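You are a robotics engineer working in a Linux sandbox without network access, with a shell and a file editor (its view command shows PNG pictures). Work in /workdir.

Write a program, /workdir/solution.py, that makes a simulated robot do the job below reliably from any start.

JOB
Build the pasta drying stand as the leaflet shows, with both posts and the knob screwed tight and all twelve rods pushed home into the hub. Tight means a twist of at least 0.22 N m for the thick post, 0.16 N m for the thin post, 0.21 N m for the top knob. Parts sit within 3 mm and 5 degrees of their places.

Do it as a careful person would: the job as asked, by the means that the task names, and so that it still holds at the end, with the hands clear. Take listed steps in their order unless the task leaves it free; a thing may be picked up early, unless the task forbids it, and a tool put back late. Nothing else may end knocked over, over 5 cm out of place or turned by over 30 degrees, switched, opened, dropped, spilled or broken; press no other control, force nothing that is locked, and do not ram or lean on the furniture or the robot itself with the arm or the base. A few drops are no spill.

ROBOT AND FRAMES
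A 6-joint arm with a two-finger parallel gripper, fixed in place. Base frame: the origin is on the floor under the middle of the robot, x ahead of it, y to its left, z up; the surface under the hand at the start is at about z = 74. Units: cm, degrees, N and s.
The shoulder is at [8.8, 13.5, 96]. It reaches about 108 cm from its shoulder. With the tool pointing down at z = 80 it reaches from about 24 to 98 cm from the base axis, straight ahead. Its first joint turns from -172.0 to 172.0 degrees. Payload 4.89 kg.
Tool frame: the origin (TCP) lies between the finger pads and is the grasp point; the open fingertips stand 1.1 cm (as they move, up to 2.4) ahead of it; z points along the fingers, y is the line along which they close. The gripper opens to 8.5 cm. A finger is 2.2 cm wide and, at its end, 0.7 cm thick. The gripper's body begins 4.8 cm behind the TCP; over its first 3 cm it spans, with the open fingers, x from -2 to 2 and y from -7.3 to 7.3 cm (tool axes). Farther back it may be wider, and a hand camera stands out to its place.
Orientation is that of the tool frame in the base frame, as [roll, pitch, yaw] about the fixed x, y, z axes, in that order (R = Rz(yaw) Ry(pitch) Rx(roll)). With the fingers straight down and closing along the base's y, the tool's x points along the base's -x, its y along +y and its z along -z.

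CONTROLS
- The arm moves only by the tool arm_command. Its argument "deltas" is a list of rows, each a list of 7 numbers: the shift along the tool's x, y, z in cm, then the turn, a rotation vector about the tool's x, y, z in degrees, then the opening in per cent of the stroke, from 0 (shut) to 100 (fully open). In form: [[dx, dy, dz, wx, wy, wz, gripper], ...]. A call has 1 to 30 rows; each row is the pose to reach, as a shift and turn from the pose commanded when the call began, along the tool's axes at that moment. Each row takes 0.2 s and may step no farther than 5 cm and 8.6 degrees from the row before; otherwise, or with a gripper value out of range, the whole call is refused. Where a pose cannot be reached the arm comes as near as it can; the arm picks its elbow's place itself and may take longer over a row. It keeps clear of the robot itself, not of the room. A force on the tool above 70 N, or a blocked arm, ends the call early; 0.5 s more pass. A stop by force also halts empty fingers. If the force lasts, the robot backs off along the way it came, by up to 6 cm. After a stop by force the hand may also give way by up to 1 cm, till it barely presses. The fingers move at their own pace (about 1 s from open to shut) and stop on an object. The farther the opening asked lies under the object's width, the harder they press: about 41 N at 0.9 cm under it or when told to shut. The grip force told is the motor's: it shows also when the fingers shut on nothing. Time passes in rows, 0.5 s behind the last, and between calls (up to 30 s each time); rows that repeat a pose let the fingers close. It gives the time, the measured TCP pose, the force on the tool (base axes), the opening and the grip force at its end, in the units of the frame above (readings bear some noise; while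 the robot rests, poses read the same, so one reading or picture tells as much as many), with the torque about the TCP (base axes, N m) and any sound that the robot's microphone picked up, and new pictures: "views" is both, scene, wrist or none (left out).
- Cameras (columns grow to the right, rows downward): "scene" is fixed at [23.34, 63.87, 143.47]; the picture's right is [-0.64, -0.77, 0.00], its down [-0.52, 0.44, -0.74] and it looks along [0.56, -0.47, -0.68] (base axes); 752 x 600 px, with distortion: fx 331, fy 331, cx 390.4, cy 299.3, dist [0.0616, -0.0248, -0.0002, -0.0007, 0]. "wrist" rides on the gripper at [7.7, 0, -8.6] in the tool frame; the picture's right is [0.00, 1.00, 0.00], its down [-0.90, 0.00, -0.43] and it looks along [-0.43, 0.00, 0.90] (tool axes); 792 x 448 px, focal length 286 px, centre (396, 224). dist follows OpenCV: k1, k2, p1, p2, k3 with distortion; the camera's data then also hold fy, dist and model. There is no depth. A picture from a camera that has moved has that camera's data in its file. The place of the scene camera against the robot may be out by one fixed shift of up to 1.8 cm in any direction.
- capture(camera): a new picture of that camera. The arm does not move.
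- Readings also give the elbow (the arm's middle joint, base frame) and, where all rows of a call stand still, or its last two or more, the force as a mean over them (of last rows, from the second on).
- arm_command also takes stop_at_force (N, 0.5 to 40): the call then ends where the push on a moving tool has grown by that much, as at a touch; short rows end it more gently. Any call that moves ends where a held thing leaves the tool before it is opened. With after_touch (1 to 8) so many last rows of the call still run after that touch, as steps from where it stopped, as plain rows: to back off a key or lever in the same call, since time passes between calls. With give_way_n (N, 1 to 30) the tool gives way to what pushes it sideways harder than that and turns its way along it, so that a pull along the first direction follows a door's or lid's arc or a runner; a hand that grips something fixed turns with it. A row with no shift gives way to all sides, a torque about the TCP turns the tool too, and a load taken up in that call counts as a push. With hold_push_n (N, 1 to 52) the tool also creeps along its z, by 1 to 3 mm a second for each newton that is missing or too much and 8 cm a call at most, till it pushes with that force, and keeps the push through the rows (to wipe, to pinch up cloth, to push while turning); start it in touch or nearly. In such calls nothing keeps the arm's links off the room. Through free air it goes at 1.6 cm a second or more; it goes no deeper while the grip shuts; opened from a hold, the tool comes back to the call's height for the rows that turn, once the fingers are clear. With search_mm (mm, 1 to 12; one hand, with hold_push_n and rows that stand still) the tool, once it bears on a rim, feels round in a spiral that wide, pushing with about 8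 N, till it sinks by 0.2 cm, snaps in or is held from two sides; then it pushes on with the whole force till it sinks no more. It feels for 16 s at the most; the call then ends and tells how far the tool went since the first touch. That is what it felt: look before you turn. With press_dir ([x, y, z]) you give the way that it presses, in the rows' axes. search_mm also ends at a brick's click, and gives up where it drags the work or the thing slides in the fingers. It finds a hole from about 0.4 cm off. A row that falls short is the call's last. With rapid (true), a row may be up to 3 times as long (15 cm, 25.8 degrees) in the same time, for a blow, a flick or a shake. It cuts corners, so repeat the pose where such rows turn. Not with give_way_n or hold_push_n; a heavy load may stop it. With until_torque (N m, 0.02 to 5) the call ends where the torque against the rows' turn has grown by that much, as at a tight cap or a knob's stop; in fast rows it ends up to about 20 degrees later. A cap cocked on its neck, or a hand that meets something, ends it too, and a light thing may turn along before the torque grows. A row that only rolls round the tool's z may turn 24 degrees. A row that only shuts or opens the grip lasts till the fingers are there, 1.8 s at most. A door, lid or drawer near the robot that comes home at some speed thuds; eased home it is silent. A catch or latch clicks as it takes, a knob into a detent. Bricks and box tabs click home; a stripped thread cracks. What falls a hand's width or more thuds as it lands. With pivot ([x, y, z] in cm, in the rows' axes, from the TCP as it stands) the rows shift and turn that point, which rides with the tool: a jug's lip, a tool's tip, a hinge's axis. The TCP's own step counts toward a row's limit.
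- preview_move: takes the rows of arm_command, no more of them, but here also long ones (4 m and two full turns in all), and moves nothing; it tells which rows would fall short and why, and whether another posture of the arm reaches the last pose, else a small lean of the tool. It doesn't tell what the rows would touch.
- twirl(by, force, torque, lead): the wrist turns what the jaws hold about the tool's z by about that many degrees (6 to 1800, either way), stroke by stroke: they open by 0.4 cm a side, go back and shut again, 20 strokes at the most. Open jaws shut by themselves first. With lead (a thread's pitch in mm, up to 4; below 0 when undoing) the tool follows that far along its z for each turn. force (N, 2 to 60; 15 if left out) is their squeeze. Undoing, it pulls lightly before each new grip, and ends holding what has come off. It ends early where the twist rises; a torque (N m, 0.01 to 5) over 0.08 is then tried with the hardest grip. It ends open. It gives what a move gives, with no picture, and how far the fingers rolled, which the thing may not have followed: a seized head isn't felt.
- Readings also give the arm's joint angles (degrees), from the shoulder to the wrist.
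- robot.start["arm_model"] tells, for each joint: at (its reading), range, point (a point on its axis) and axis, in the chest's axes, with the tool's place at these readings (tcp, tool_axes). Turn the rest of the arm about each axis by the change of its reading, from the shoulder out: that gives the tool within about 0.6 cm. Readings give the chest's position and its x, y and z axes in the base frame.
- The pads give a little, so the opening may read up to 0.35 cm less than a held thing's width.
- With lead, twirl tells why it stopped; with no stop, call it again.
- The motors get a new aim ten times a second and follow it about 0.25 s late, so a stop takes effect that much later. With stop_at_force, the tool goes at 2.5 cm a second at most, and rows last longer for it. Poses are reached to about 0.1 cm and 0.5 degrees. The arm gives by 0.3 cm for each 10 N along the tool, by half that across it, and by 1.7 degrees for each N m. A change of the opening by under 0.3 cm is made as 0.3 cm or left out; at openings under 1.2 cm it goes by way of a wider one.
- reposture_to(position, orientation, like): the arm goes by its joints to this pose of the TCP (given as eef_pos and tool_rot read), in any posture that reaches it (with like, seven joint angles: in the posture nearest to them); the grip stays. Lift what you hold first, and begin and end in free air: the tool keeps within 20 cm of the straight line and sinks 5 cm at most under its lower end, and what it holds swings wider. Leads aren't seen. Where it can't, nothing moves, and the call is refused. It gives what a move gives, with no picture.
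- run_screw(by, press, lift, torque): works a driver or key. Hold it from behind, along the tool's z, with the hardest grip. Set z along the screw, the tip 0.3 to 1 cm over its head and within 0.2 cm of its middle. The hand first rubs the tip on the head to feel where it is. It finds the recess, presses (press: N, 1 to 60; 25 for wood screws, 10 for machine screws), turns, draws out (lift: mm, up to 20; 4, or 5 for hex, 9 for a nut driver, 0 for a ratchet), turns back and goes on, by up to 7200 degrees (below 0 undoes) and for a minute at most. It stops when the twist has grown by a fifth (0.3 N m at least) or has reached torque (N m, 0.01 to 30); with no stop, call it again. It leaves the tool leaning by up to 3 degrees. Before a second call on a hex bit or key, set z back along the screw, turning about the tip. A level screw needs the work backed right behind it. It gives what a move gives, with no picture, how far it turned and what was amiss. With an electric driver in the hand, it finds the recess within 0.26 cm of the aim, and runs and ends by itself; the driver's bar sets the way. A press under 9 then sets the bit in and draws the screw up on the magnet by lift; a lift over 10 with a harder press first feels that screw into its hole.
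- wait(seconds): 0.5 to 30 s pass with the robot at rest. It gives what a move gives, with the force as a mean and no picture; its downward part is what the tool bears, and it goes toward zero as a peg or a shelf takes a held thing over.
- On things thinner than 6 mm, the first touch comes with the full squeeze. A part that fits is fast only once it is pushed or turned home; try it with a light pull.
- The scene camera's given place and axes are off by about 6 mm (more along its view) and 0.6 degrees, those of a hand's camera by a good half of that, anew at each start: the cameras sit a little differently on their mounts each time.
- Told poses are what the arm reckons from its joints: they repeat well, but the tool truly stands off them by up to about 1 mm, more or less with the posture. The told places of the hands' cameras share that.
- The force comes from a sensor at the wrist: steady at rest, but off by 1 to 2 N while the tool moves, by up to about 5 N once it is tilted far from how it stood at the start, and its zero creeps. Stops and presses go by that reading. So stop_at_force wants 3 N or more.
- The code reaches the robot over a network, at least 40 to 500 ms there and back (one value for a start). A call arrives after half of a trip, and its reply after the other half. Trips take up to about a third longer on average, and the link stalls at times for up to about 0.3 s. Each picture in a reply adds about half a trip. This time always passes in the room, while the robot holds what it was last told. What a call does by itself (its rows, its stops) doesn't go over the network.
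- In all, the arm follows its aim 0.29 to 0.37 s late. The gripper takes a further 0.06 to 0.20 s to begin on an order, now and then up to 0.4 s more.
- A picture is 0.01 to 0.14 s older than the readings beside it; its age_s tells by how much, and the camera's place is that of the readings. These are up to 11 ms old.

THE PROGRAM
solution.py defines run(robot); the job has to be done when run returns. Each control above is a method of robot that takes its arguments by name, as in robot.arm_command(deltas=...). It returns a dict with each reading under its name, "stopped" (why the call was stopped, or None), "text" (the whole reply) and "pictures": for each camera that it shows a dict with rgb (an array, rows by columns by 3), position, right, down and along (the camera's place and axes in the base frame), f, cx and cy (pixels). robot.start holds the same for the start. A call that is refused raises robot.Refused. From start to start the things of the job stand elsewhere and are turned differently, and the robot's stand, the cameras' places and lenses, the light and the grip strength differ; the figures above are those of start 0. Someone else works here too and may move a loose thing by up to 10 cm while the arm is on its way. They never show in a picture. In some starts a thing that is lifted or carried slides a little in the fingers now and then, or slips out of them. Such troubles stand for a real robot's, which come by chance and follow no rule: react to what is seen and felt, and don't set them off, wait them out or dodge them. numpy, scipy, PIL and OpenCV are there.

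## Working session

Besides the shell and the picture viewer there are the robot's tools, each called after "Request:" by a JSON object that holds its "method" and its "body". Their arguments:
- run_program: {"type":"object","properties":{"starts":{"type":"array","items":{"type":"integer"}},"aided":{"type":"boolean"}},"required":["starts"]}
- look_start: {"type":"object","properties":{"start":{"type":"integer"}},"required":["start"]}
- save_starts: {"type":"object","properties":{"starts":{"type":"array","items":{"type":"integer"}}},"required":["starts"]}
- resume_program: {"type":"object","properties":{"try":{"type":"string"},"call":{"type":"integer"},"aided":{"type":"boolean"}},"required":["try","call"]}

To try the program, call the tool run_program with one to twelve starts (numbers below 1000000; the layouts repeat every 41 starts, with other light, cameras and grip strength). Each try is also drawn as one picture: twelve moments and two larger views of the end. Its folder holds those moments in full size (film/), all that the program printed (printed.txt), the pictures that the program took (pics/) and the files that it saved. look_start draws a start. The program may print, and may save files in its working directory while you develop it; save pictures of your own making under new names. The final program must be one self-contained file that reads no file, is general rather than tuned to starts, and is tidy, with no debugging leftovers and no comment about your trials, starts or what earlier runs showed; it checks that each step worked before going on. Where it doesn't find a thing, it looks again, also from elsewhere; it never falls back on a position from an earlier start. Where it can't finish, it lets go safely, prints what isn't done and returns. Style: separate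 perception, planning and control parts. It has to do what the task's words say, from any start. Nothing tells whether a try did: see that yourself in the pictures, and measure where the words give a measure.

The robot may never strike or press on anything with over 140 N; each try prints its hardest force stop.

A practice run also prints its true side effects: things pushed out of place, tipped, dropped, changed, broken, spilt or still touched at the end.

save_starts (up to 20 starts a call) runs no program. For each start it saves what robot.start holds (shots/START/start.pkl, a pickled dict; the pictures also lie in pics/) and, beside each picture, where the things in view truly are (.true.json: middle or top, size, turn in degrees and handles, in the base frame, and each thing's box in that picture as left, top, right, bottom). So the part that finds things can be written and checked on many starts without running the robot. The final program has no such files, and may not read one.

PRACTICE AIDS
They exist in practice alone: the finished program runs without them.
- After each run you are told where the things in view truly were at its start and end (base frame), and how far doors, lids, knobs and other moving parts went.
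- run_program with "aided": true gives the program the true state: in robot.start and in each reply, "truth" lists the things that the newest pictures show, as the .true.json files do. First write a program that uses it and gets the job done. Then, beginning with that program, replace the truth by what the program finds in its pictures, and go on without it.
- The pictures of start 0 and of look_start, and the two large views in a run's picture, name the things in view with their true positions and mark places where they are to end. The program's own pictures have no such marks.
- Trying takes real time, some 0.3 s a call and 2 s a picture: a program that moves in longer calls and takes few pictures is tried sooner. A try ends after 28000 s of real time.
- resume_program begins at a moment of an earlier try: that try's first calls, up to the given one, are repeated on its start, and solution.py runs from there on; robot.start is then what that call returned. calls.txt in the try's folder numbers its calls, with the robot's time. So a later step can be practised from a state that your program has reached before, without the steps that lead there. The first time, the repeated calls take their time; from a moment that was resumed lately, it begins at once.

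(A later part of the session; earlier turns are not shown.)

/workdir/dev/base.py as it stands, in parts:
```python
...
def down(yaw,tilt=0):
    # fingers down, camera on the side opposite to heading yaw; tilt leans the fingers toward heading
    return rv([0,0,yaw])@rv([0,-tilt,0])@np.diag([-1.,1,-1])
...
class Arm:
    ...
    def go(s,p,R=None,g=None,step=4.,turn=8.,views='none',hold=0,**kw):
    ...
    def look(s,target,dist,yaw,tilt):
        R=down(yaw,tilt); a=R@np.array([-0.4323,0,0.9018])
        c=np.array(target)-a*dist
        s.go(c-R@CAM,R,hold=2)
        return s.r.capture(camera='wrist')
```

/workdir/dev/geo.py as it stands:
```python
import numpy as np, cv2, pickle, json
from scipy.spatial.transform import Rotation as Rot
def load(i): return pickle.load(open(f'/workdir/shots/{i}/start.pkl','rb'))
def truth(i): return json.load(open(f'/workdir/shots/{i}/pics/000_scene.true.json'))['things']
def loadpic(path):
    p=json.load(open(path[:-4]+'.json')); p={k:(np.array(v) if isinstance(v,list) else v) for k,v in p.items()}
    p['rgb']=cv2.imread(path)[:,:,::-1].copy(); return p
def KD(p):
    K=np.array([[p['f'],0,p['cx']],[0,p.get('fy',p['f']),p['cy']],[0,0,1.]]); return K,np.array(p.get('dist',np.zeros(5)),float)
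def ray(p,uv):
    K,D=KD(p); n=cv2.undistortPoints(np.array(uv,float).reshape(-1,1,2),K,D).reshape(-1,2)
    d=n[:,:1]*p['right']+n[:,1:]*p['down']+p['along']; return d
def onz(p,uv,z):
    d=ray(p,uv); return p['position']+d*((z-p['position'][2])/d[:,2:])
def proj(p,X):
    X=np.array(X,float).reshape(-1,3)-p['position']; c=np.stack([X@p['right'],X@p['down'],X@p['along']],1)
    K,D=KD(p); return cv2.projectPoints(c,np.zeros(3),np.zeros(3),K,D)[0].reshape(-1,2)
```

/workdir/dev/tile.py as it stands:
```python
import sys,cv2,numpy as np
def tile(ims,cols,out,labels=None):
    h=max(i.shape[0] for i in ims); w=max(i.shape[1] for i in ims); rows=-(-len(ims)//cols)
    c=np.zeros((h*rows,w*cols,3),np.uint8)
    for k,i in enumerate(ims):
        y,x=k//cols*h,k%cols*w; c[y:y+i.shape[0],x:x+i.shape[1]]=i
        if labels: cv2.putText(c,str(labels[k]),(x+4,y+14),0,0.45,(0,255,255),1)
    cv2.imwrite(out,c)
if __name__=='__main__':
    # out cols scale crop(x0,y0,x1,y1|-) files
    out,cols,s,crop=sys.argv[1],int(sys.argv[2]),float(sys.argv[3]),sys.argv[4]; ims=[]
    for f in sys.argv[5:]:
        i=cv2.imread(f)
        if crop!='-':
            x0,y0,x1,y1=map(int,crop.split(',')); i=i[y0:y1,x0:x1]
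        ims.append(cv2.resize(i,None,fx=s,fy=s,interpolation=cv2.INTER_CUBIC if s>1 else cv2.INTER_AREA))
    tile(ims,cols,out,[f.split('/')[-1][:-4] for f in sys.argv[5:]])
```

View /workdir/dev/a.png

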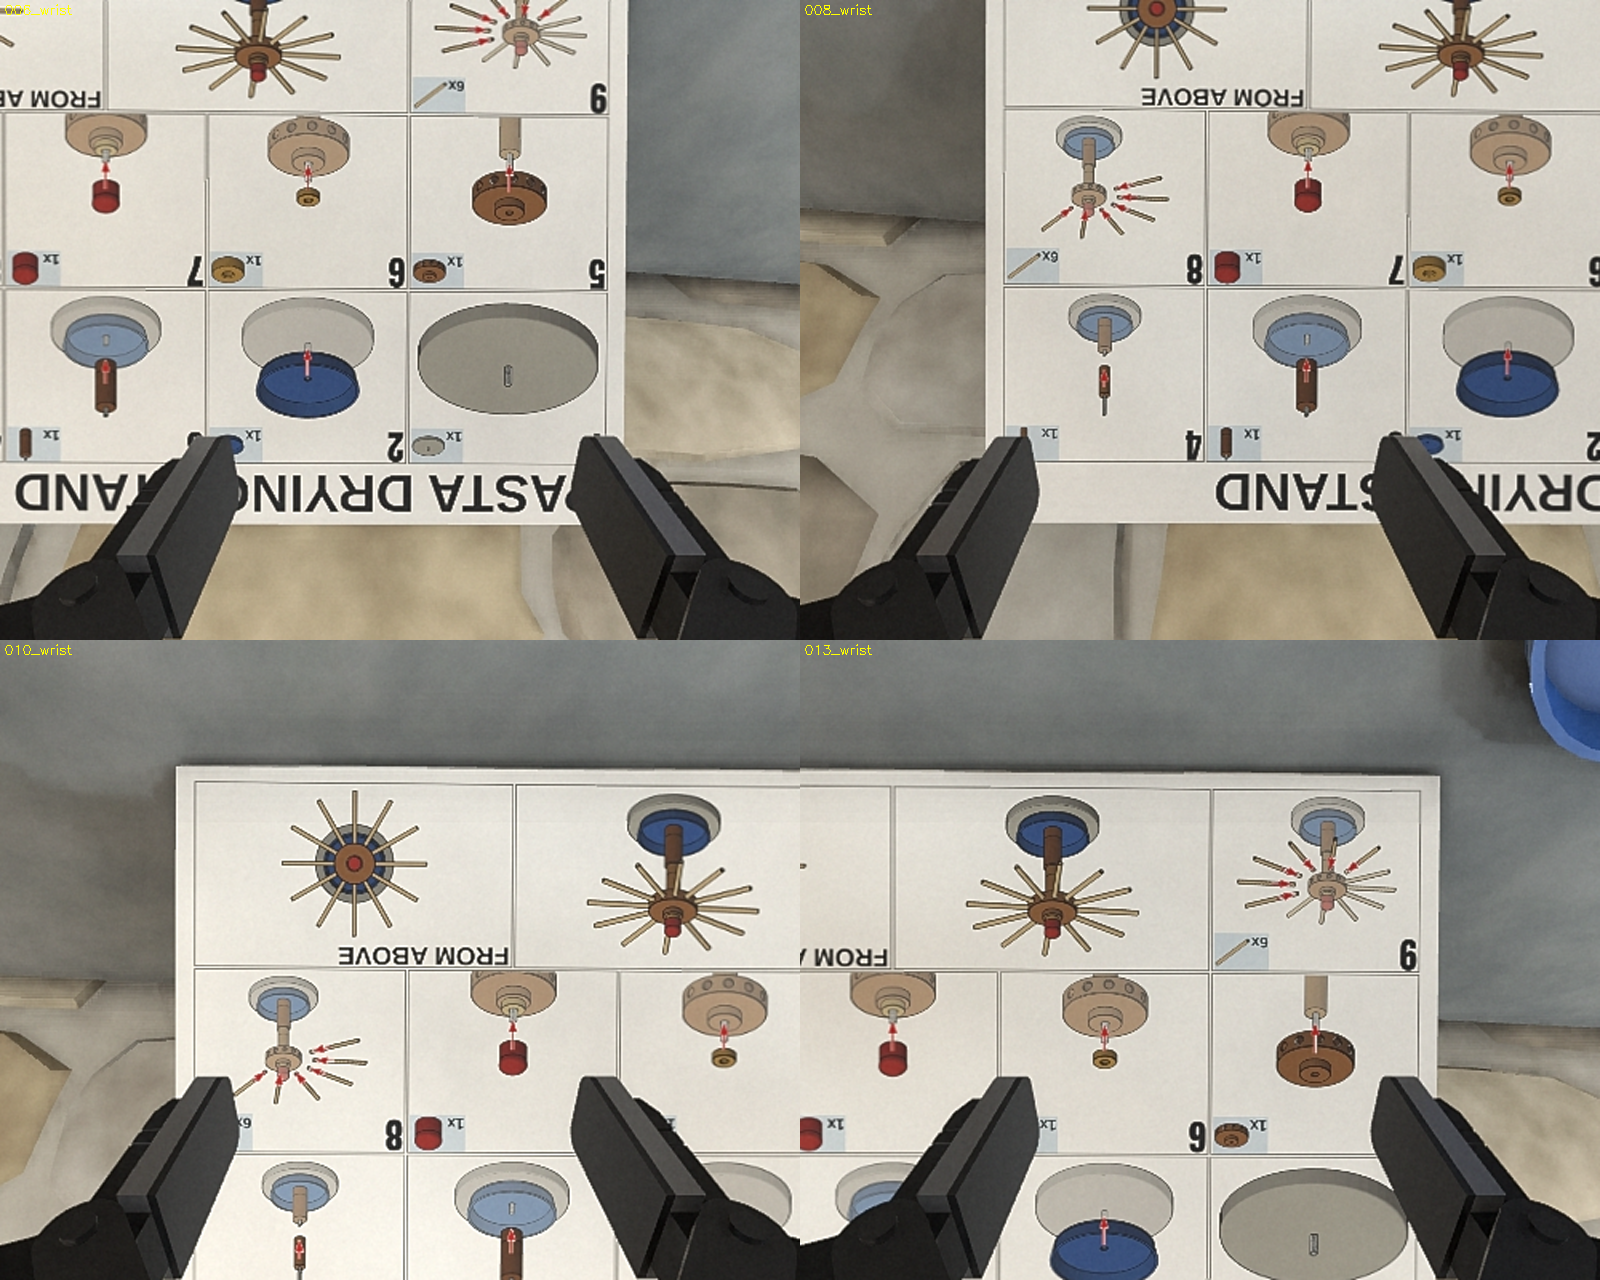

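View /workdir/dev/b.png

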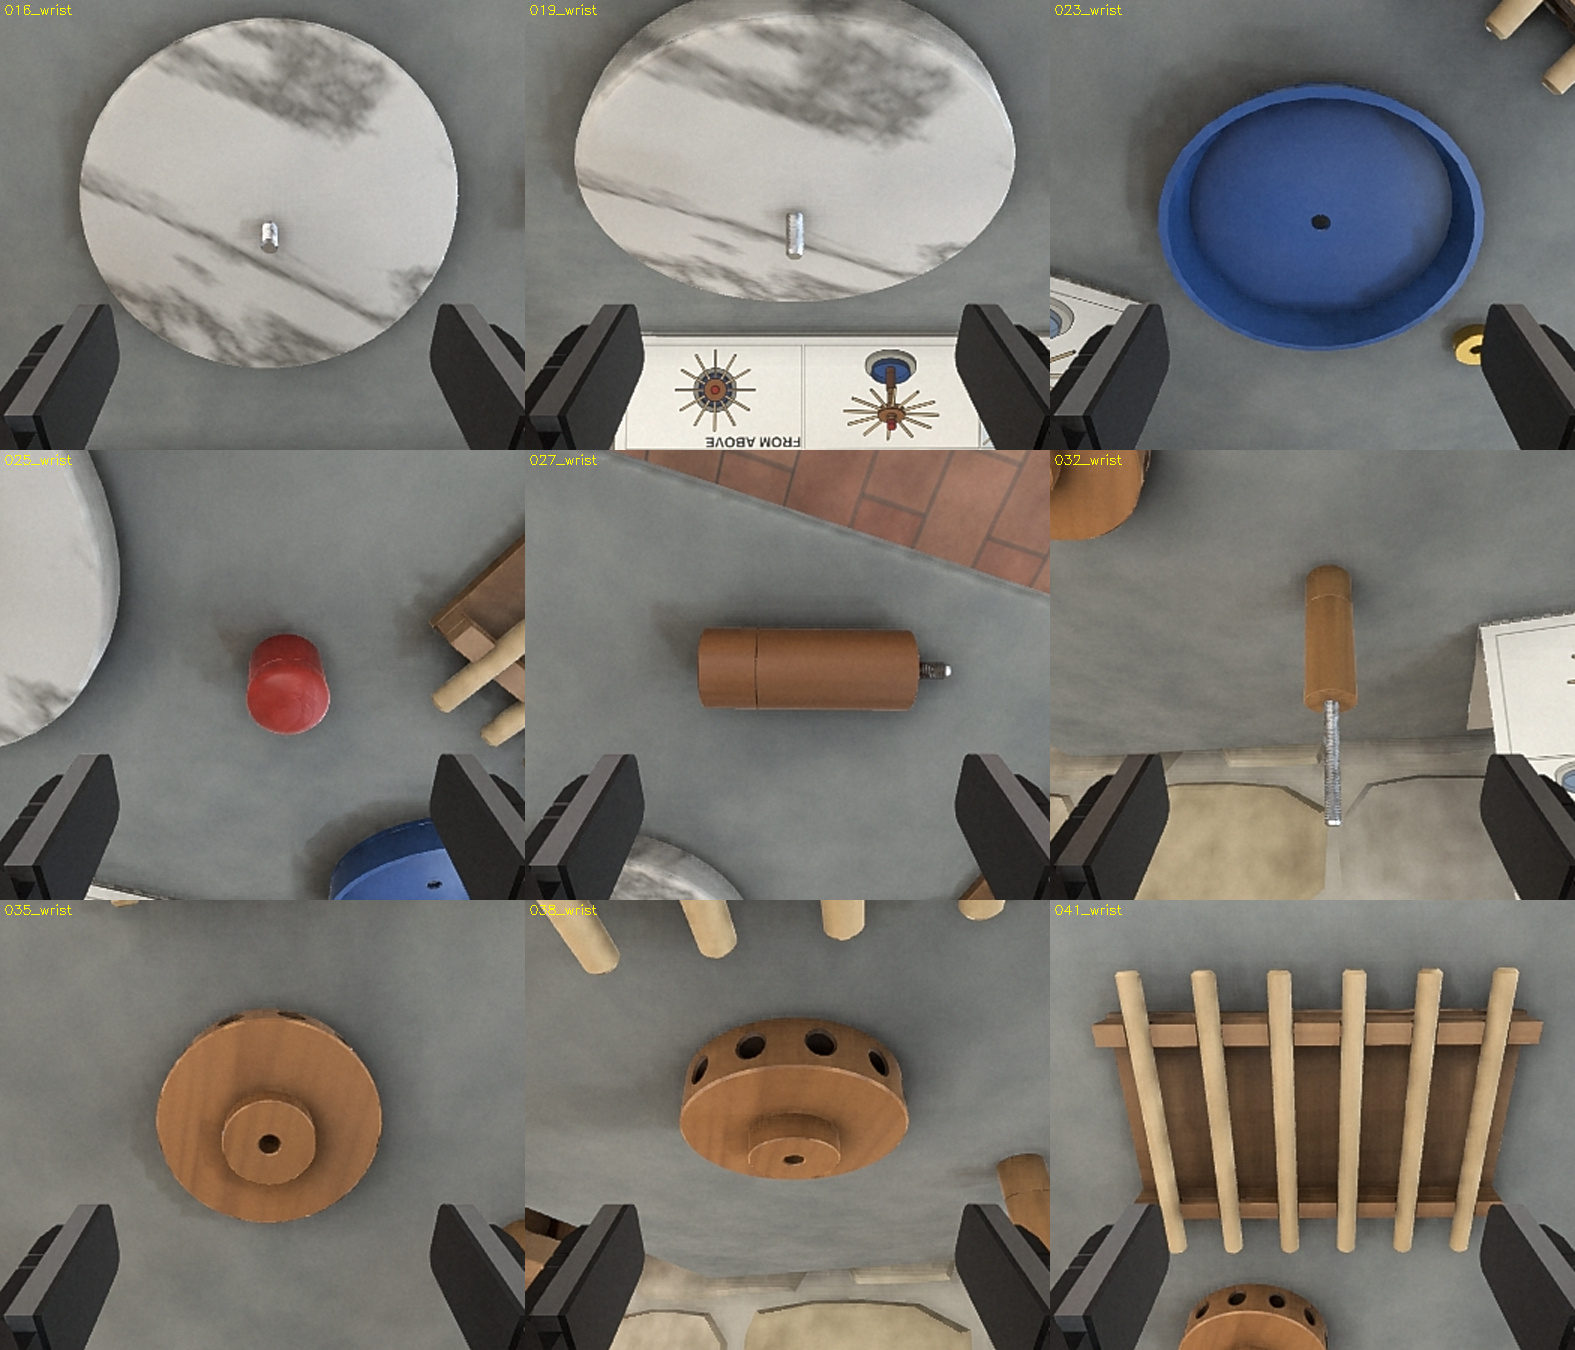

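```bash
cd /workdir/dev; cat > fit0.py <<'E'
from geo import *
from scipy.optimize import least_squares
from scipy.ndimage import map_coordinates, gaussian_filter1d
def unit(v): return v/np.linalg.norm(v,axis=-1,keepdims=True)
def basis(a):
    u=unit(np.cross(a,[0,0,1.]) if abs(a[2])<0.9 else np.cross([0,1.,0],a)); return u,np.cross(a,u)
def circle(c,a,r,ang):
    u,v=basis(a); n=np.cos(ang)[:,None]*u+np.sin(ang)[:,None]*v; return c+r*n,np.cross(a,n),n
def pr(p,X):
    X=X-p['position']; z=X@p['along']; return np.stack([p['cx']+p['f']*(X@p['right'])/z,p['cy']+p['f']*(X@p['down'])/z],-1)
def corr(p,m):
    A=np.stack([p['right'],p['down'],p['along']],1); q=dict(p); q['position']=p['position']+A@m[:3]
    B=A@Rot.from_rotvec(m[3:6],degrees=True).as_matrix(); q['right'],q['down'],q['along']=B.T; return q
def edges(p,P,T,rng):
    uv=pr(p,P); t=unit(pr(p,P+0.01*T)-uv); n=np.stack([-t[:,1],t[:,0]],1)
    s=np.arange(-rng-2,rng+2.01,0.25); S=uv[:,None]+s[None,:,None]*n[:,None]
    im=p['rgb'].astype(float)
    pf=np.stack([sum(map_coordinates(im[...,c],[S[...,1]+k*t[:,1:],S[...,0]+k*t[:,:1]],order=1,mode='nearest') for k in(-1,0,1))/3 for c in range(3)],-1)
    g=np.linalg.norm(gaussian_filter1d(pf,2.5,axis=1,order=1),axis=2)*4; g2=g[:,8:-8]; k=g2.argmax(1)+8; i=np.arange(len(k))
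    d=0.5*(g[i,k-1]-g[i,k+1])/np.minimum(g[i,k-1]-2*g[i,k]+g[i,k+1],-1e-6)
    off=s[k]+0.25*np.clip(d,-1,1)
    return uv+off[:,None]*n,n,g[i,k]
def draw(p,Ps,box,s):
    x0,y0,x1,y1=box; im=cv2.resize(p['rgb'][y0:y1,x0:x1,::-1],None,fx=s,fy=s,interpolation=cv2.INTER_CUBIC)
    for P in Ps:
        for u in pr(p,P): cv2.circle(im,(int((u[0]-x0+.5)*s),int((u[1]-y0+.5)*s)),1,(0,255,0),-1)
    return im
E
python3 - <<'E'
from fit0 import *
from tile import tile
L=lambda n: loadpic(f'/workdir/runs/004_start4/pics/{n:03d}_wrist.png')
def z(n,box,s):
    x0,y0,x1,y1=box; return cv2.resize(L(n)['rgb'][y0:y1,x0:x1,::-1],None,fx=s,fy=s,interpolation=cv2.INTER_CUBIC)
tile([z(19,(360,190,440,270),8),z(25,(372,185,452,265),8),z(32,(370,190,450,330),4.5),z(38,(360,140,440,220),8),z(45,(360,185,440,265),8),z(41,(270,100,350,180),8)],3,'a.png')
E
```

```text
(no output)
```

View /workdir/dev/a.png

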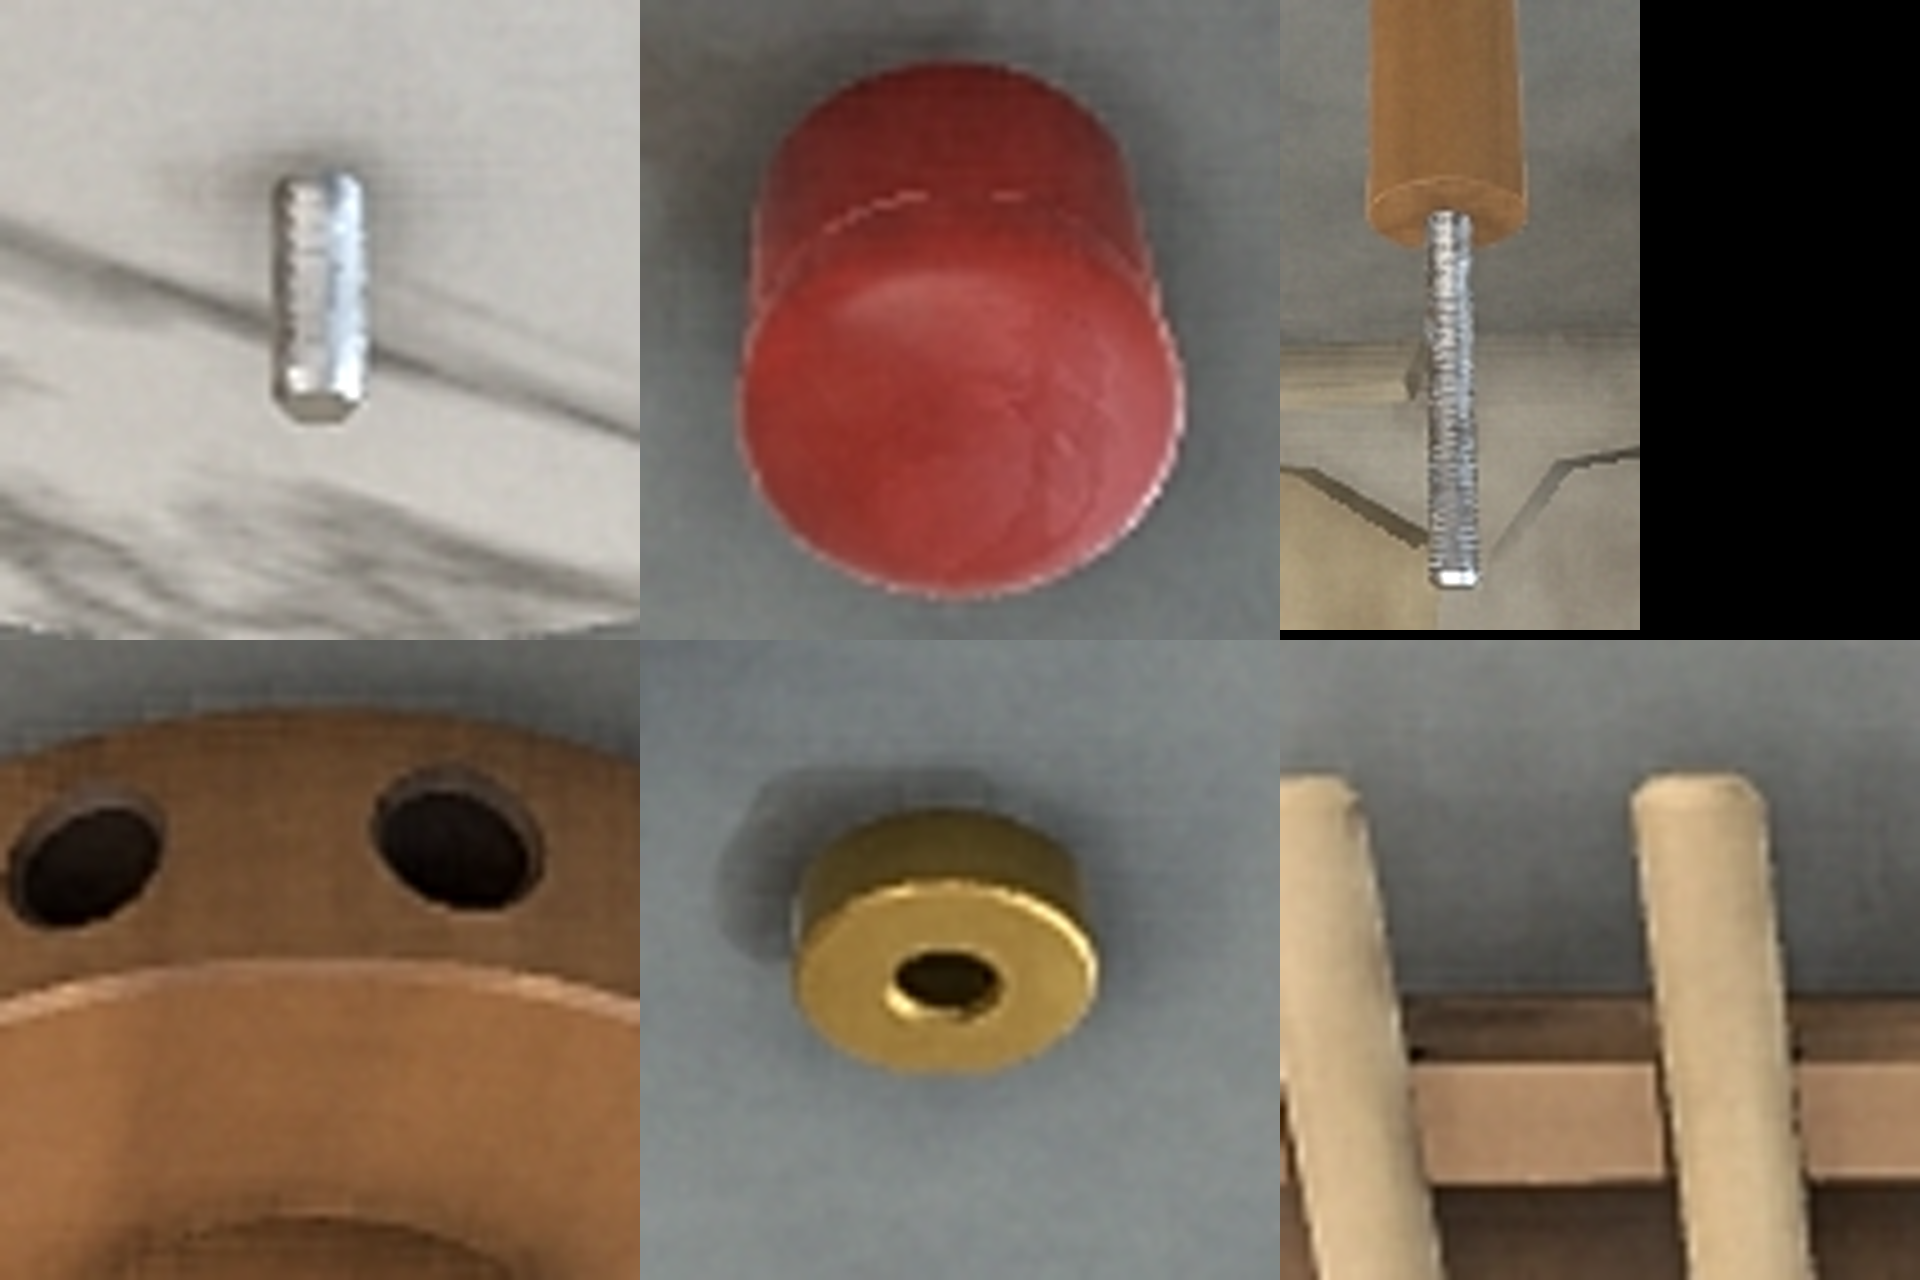

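```bash
cd /workdir; cat dev/base.py > solution.py; cat >> solution.py <<'E'
def run(robot):
    a=Arm(robot)
    a.go([55,-30,108],down(-39))
    F=[63.4,-42.9,76.2]
    for yaw,d,t in [(-39,22,0),(-39,40,-10),(41,24,5),(111,22,-10),(41,35,-20),(-39,22,30),(-119,24,5),(-189,22,-10),(-119,32,-20),(-39,30,-25)]:
        a.look(F,d,yaw,t)
    a.go([60,-30,104],down(-39))
    for yaw,t in [(-15,0),(-15,35),(-100,-10)]:
        a.look([73.1,-29.8,75.5],18,yaw,t)
    a.go([60,-30,104],down(-39))
    a.look([92.9,-23.6,75],22,-15,35)
    a.look([90.9,-23.6,75],20,-15,5)
    a.go([60,-30,104],down(-39))
    a.look([51.4,-22.8,75.8],18,-28,-20)
    a.look([51.4,-22.8,75.8],18,50,30)
    a.look([77,-12.5,75.8],22,38,35)
    a.look([77,-12.5,75.8],22,-52,35)
    a.go([50,-50,108],down(-39))
    a.look([57.9,-70.6,83],24,-54,0)
    a.look([57.9,-70.6,83],22,-40,40)
    a.go([42,-60,108],down(-60))
    a.look([41.8,-69.3,76],18,-64,-10)
    a.look([41.8,-69.3,76],18,-75,42)
    a.go([42,-60,108],down(-60))
    for g in (60,35,12,0):
        a.go(a.p,g=g,hold=6,views='wrist'); print(a.last['grip_width'],a.last['grasp_force'])
E
```

```text
(no output)
```

Request:
{"method": "run_program", "body": {"starts": [4]}}

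```text
start 4: the program ran to its end; ended at 98 s after 57 calls; force stops 0; side effects: none; picture: runs/005_start4/film.png
truly, at the start (base frame, cm): marble foot middle [63.4, -42.9, 76.2], turned -74.0 degrees; flour dish middle [92.9, -23.6, 75.2], turned -135.0 degrees; rod hub middle [41.8, -69.3, 75.8], turned -75.0 degrees; brass collar middle [104.4, -16.4, 74.5], turned -53.0 degrees; drying rod middle [83.5, -7.5, 76.1], turned -52.0 degrees; drying rod middle [80.9, -9.5, 76.1], turned -52.0 degrees; drying rod middle [78.4, -11.5, 76.1], turned -52.0 degrees; drying rod middle [75.9, -13.4, 76.1], turned -52.0 degrees; drying rod middle [73.4, -15.4, 76.1], turned -52.0 degrees; drying rod middle [70.8, -17.4, 76.1], turned -52.0 degrees; drying rod middle [41.9, -48.1, 76.1], turned -55.0 degrees; drying rod middle [39.3, -49.9, 76.1], turned -55.0 degrees; drying rod middle [36.7, -51.8, 76.1], turned -55.0 degrees; drying rod middle [34.1, -53.6, 76.1], turned -55.0 degrees; drying rod middle [31.5, -55.5, 76.1], turned -55.0 degrees; drying rod middle [28.9, -57.3, 76.1], turned -55.0 degrees
truly, at the end (base frame, cm): marble foot middle [63.4, -42.9, 76.2], turned -74.0 degrees; flour dish middle [92.9, -23.6, 75.2], turned -135.0 degrees; rod hub middle [41.8, -69.3, 75.8], turned -75.0 degrees; brass collar middle [104.4, -16.4, 74.5], turned -53.0 degrees; drying rod middle [83.5, -7.5, 76.1], turned -52.0 degrees; drying rod middle [80.9, -9.5, 76.1], turned -52.0 degrees; drying rod middle [78.4, -11.5, 76.1], turned -52.0 degrees; drying rod middle [75.9, -13.4, 76.1], turned -52.0 degrees; drying rod middle [73.4, -15.4, 76.1], turned -52.0 degrees; drying rod middle [70.8, -17.4, 76.1], turned -52.0 degrees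; drying rod middle [41.9, -48.1, 76.1], turned -55.0 degrees; drying rod middle [39.3, -49.9, 76.1], turned -55.0 degrees; drying rod middle [36.7, -51.8, 76.1], turned -55.0 degrees; drying rod middle [34.1, -53.6, 76.1], turned -55.0 degrees; drying rod middle [31.5, -55.5, 76.1], turned -55.0 degrees; drying rod middle [28.9, -57.3, 76.1], turned -55.0 degrees
5
err [-0.01  0.06 -0.01] [-0. -0.  0.] [-41.5, 16.4, 0.0, 86.2, 102.7, 90.0, -2.6] [0.1, 0.6, -0.7] 36.6
err [0.05 0.07 0.05] [-0. -0.  0.] [-34.4, 42.1, 0.0, 78.9, 121.0, 90.0, -19.5] [0.1, 0.2, 0.6] 39.1
err [ 0.03 -0.01  0.04] [-0.23 -0.1   0.25] [-41.0, 36.8, 0.0, 112.8, 181.8, 75.2, -21.5] [1.8, 0.3, -0.8] 41.5
err [-0.03 -0.    0.04] [-0.1 -0.1 -0. ] [-38.3, 43.7, 0.0, 75.3, 114.3, 81.2, 61.3] [0.2, 0.1, -0.2] 45.3
err [ 0.03 -0.01  0.02] [-0.1 -0.2 -0. ] [-41.6, 16.4, 0.0, 86.3, 102.8, 89.9, -2.6] [-0.3, 0.5, -0.1] 47.8
err [ 0.01 -0.    0.01] [-0.04  0.2   0.08] [-26.6, 46.8, 0.0, 88.2, 169.2, 83.4, -9.5] [1.8, 0.0, -0.4] 50.8
err [ 0.02 -0.02  0.01] [ 0.1 -0.1  0. ] [-24.7, 57.2, 0.0, 49.8, 112.1, 89.3, -9.6] [0.2, 0.3, -0.2] 53.0
err [ 0.    0.01 -0.01] [-0.  -0.4 -0.1] [-41.6, 16.3, 0.0, 86.4, 103.1, 90.0, -2.7] [0.4, -0.1, 0.2] 55.7
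err [0.02 0.01 0.  ] [ 0.13 -0.3   0.19] [-39.4, 28.0, 0.0, 100.5, 109.2, 94.0, -10.5] [-0.7, -0.2, 0.5] 58.1
err [ 0.05 -0.05  0.04] [-0.    0.1   0.17] [-60.6, 19.0, 0.0, 122.9, 130.5, 62.1, -113.2] [1.4, -0.1, -1.0] 61.9
err [ 0.03 -0.03 -0.01] [-0. -0. -0.] [-38.7, 32.4, 0.0, 106.8, 148.3, 56.1, -74.0] [0.9, 0.0, -1.1] 64.5
err [0.   0.05 0.06] [-0.09 -0.1   0.16] [-8.7, 34.7, 0.0, 109.3, 171.1, 113.1, 37.8] [1.0, 0.2, -0.5] 68.2
err [ 0.03 -0.01  0.01] [-0.1 -0.   0.2] [-60.3, 22.4, 0.0, 72.1, 94.5, 89.9, -21.1] [0.3, -0.1, -0.6] 72.0
err [ 0.08  0.01 -0.  ] [ 0.1 -0.1  0. ] [-62.7, 54.7, 0.0, 35.7, 90.5, 90.1, -8.7] [0.0, 1.0, -0.1] 74.4
err [ 0.07 -0.02  0.02] [-0.06  0.1  -0.08] [-70.7, 37.7, 0.0, 94.7, 168.0, 70.9, -24.6] [1.4, 0.4, 0.0] 76.9
err [0.05 0.1  0.08] [-0.  -0.5  0. ] [-70.1, 27.0, 0.0, 65.5, 92.9, 89.9, -10.1] [0.0, 0.0, -0.8] 79.1
err [ 0.08  0.02 -0.02] [-0.18 -0.1  -0.1 ] [-72.0, 55.2, 0.0, 51.4, 96.8, 91.2, -8.0] [0.0, 0.4, 0.3] 81.7
err [ 0.05 -0.   -0.02] [-0.07  0.2  -0.07] [-71.6, 43.0, 0.0, 107.4, 192.2, 92.2, 2.5] [-0.1, 0.4, 0.4] 84.4
err [0.09 0.03 0.06] [ 0.3 -0.  -0.2] [-69.9, 27.3, 0.0, 64.9, 92.3, 90.2, -10.1] [-0.1, 0.1, -0.3] 86.9
err [0.09 0.02 0.04] [ 0.2 -0.  -0.2] [-69.9, 27.3, 0.0, 64.9, 92.2, 90.2, -10.1] [0.0, -0.3, -0.4] 89.7
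5.12 0.0
err [0.09 0.03 0.05] [ 0.2 -0.  -0.2] [-69.9, 27.3, 0.0, 64.9, 92.2, 90.2, -10.1] [-0.1, 0.0, -0.2] 92.4
3.04 0.0
err [0.09 0.03 0.05] [ 0.2 -0.  -0.2] [-69.9, 27.3, 0.0, 64.9, 92.2, 90.2, -10.1] [0.2, 0.0, -0.2] 95.2
1.05 0.1
err [0.09 0.03 0.05] [ 0.2 -0.  -0.2] [-69.9, 27.3, 0.0, 64.9, 92.2, 90.2, -10.1] [0.2, 0.0, 0.1] 97.9
0.0 20.9
```

```bash
cd /workdir; ls runs/005_start4/pics/*wrist.png | xargs -n1 basename | tr '\n' ' '; cd dev; cat > cal0.py <<'E'
from fit0 import *
import glob
fs=sorted(glob.glob('/workdir/runs/005_start4/pics/*wrist.png'))[1:]
V=[loadpic(f) for f in fs[:10]]
sift=cv2.SIFT_create(contrastThreshold=0.02)
F=[]
for p in V:
    m=np.zeros((448,792),np.uint8); P,_,_=circle(np.array([63.4,-42.9,76.2]),np.array([0,0,1.]),8.8,np.linspace(0,6.28,50))
    cv2.fillPoly(m,[pr(p,P).astype(np.int32)],255)
    k,d=sift.detectAndCompute(cv2.cvtColor(p['rgb'],cv2.COLOR_RGB2GRAY),m); F.append((np.array([x.pt for x in k])-0.25,d))
M=[]
for i in range(10):
  for j in range(i):
    ms=cv2.BFMatcher().knnMatch(F[i][1],F[j][1],k=2)
    a=np.array([(F[i][0][m.queryIdx],F[j][0][m.trainIdx]) for m,n in ms if m.distance<0.75*n.distance])
    if len(a)<3: continue
    ok=np.linalg.norm(onz(V[i],a[:,0],76.2)-onz(V[j],a[:,1],76.2),axis=1)<1.5
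    M.append((i,j,a[ok]))
print(sum(len(m[2]) for m in M))
def res(x):
    C=[corr(p,x[:6]) for p in V]
    if len(x)>7:
        for c in C: c['f']=c['f']+x[7]; c['dist']=np.array([x[8],0,0,0,0])
    return np.concatenate([(onz(C[i],a[:,0],x[6])-onz(C[j],a[:,1],x[6]))[:,:2].ravel() for i,j,a in M if len(a)])
for x0 in ([0]*6+[76.2],[0]*6+[76.2,0,0]):
    r=least_squares(res,np.array(x0,float),loss='soft_l1',f_scale=0.03,diff_step=None,x_scale=1)
    print(np.round(r.x,3),np.median(abs(r.fun)), np.sqrt(np.diag(np.linalg.inv(r.jac.T@r.jac))).round(2))
# edge based
def run(x,rng):
    obs=[]
    ang=np.linspace(0,2*np.pi,180,endpoint=False)
    for p in V:
        c=corr(p,x[:6]); P,T,N=circle(np.array([x[6],x[7],x[8]]),np.array([0,0,1.]),x[9],ang)
        uv=pr(c,P); ok=(((c['position']-P)*N).sum(1)<0)&((uv[:,1]<262)|((abs(uv[:,0]-396)<95)&(uv[:,1]<390)))&(uv[:,1]>5)
        e,n,g=edges(c,P[ok],T[ok],rng); obs.append((ang[ok],e,n))
    def res(x):
        return np.concatenate([((pr(corr(p,x[:6]),circle(x[6:9],np.array([0,0,1.]),x[9],a)[0])-e)*n).sum(1) for p,(a,e,n) in zip(V,obs)])
    r=least_squares(res,x,loss='cauchy',f_scale=0.3); print(np.round(r.x,3),np.median(abs(r.fun))); return r.x
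x=np.array([*r.x[:6],63.4,-42.9,r.x[6],9.5])
for rng in (5,3,2): x=run(x,rng)
E
python3 cal0.py
```

```text
000_wrist.png 004_wrist.png 006_wrist.png 009_wrist.png 011_wrist.png 014_wrist.png 016_wrist.png 019_wrist.png 021_wrist.png 024_wrist.png 026_wrist.png 030_wrist.png 032_wrist.png 035_wrist.png 039_wrist.png 042_wrist.png 046_wrist.png 048_wrist.png 051_wrist.png 053_wrist.png 057_wrist.png 059_wrist.png 063_wrist.png 066_wrist.png 068_wrist.png 070_wrist.png 071_wrist.png 073_wrist.png 2717
[-2.5100e-01  8.0000e-02  6.8700e-01 -8.8000e-02 -6.0000e-03 -2.2900e-01
  7.6187e+01] 0.02303082025935055 [0.08 0.13 0.36 0.22 0.18 1.16 0.1 ]
[-2.4800e-01  7.9000e-02  7.3700e-01 -8.8000e-02 -4.0000e-03 -1.6500e-01
  7.6174e+01  4.5600e+00 -8.0000e-03] 0.02265668135275334 [ 0.08  0.13  0.81  0.22  0.18  1.24  0.11 13.75  0.22]
[-2.5900e-01  1.2200e-01  6.1700e-01 -1.5000e-02 -4.0000e-03  2.0300e-01
  6.3403e+01 -4.2944e+01  7.6065e+01  9.4520e+00] 0.16001173557943482
[-2.5900e-01  1.2500e-01  6.1800e-01 -1.0000e-02 -4.0000e-03  2.0800e-01
  6.3403e+01 -4.2944e+01  7.6069e+01  9.4500e+00] 0.16027111501328623
[-2.5900e-01  1.2700e-01  6.1600e-01 -8.0000e-03 -4.0000e-03  2.1000e-01
  6.3403e+01 -4.2944e+01  7.6071e+01  9.4500e+00] 0.16056579058941736
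```

```bash
cd /workdir; P=runs/005_start4/pics; python3 dev/tile.py dev/a.png 2 2 196,208,596,448 $P/006_wrist.png $P/068_wrist.png $P/070_wrist.png $P/071_wrist.png $P/073_wrist.png $P/026_wrist.png;  python3 dev/tile.py dev/b.png 4 1.5 266,100,526,350 $P/0{30,32,35,39,42,46,48,51,57,59,63,66}_wrist.png
```

```text
(no output)
```

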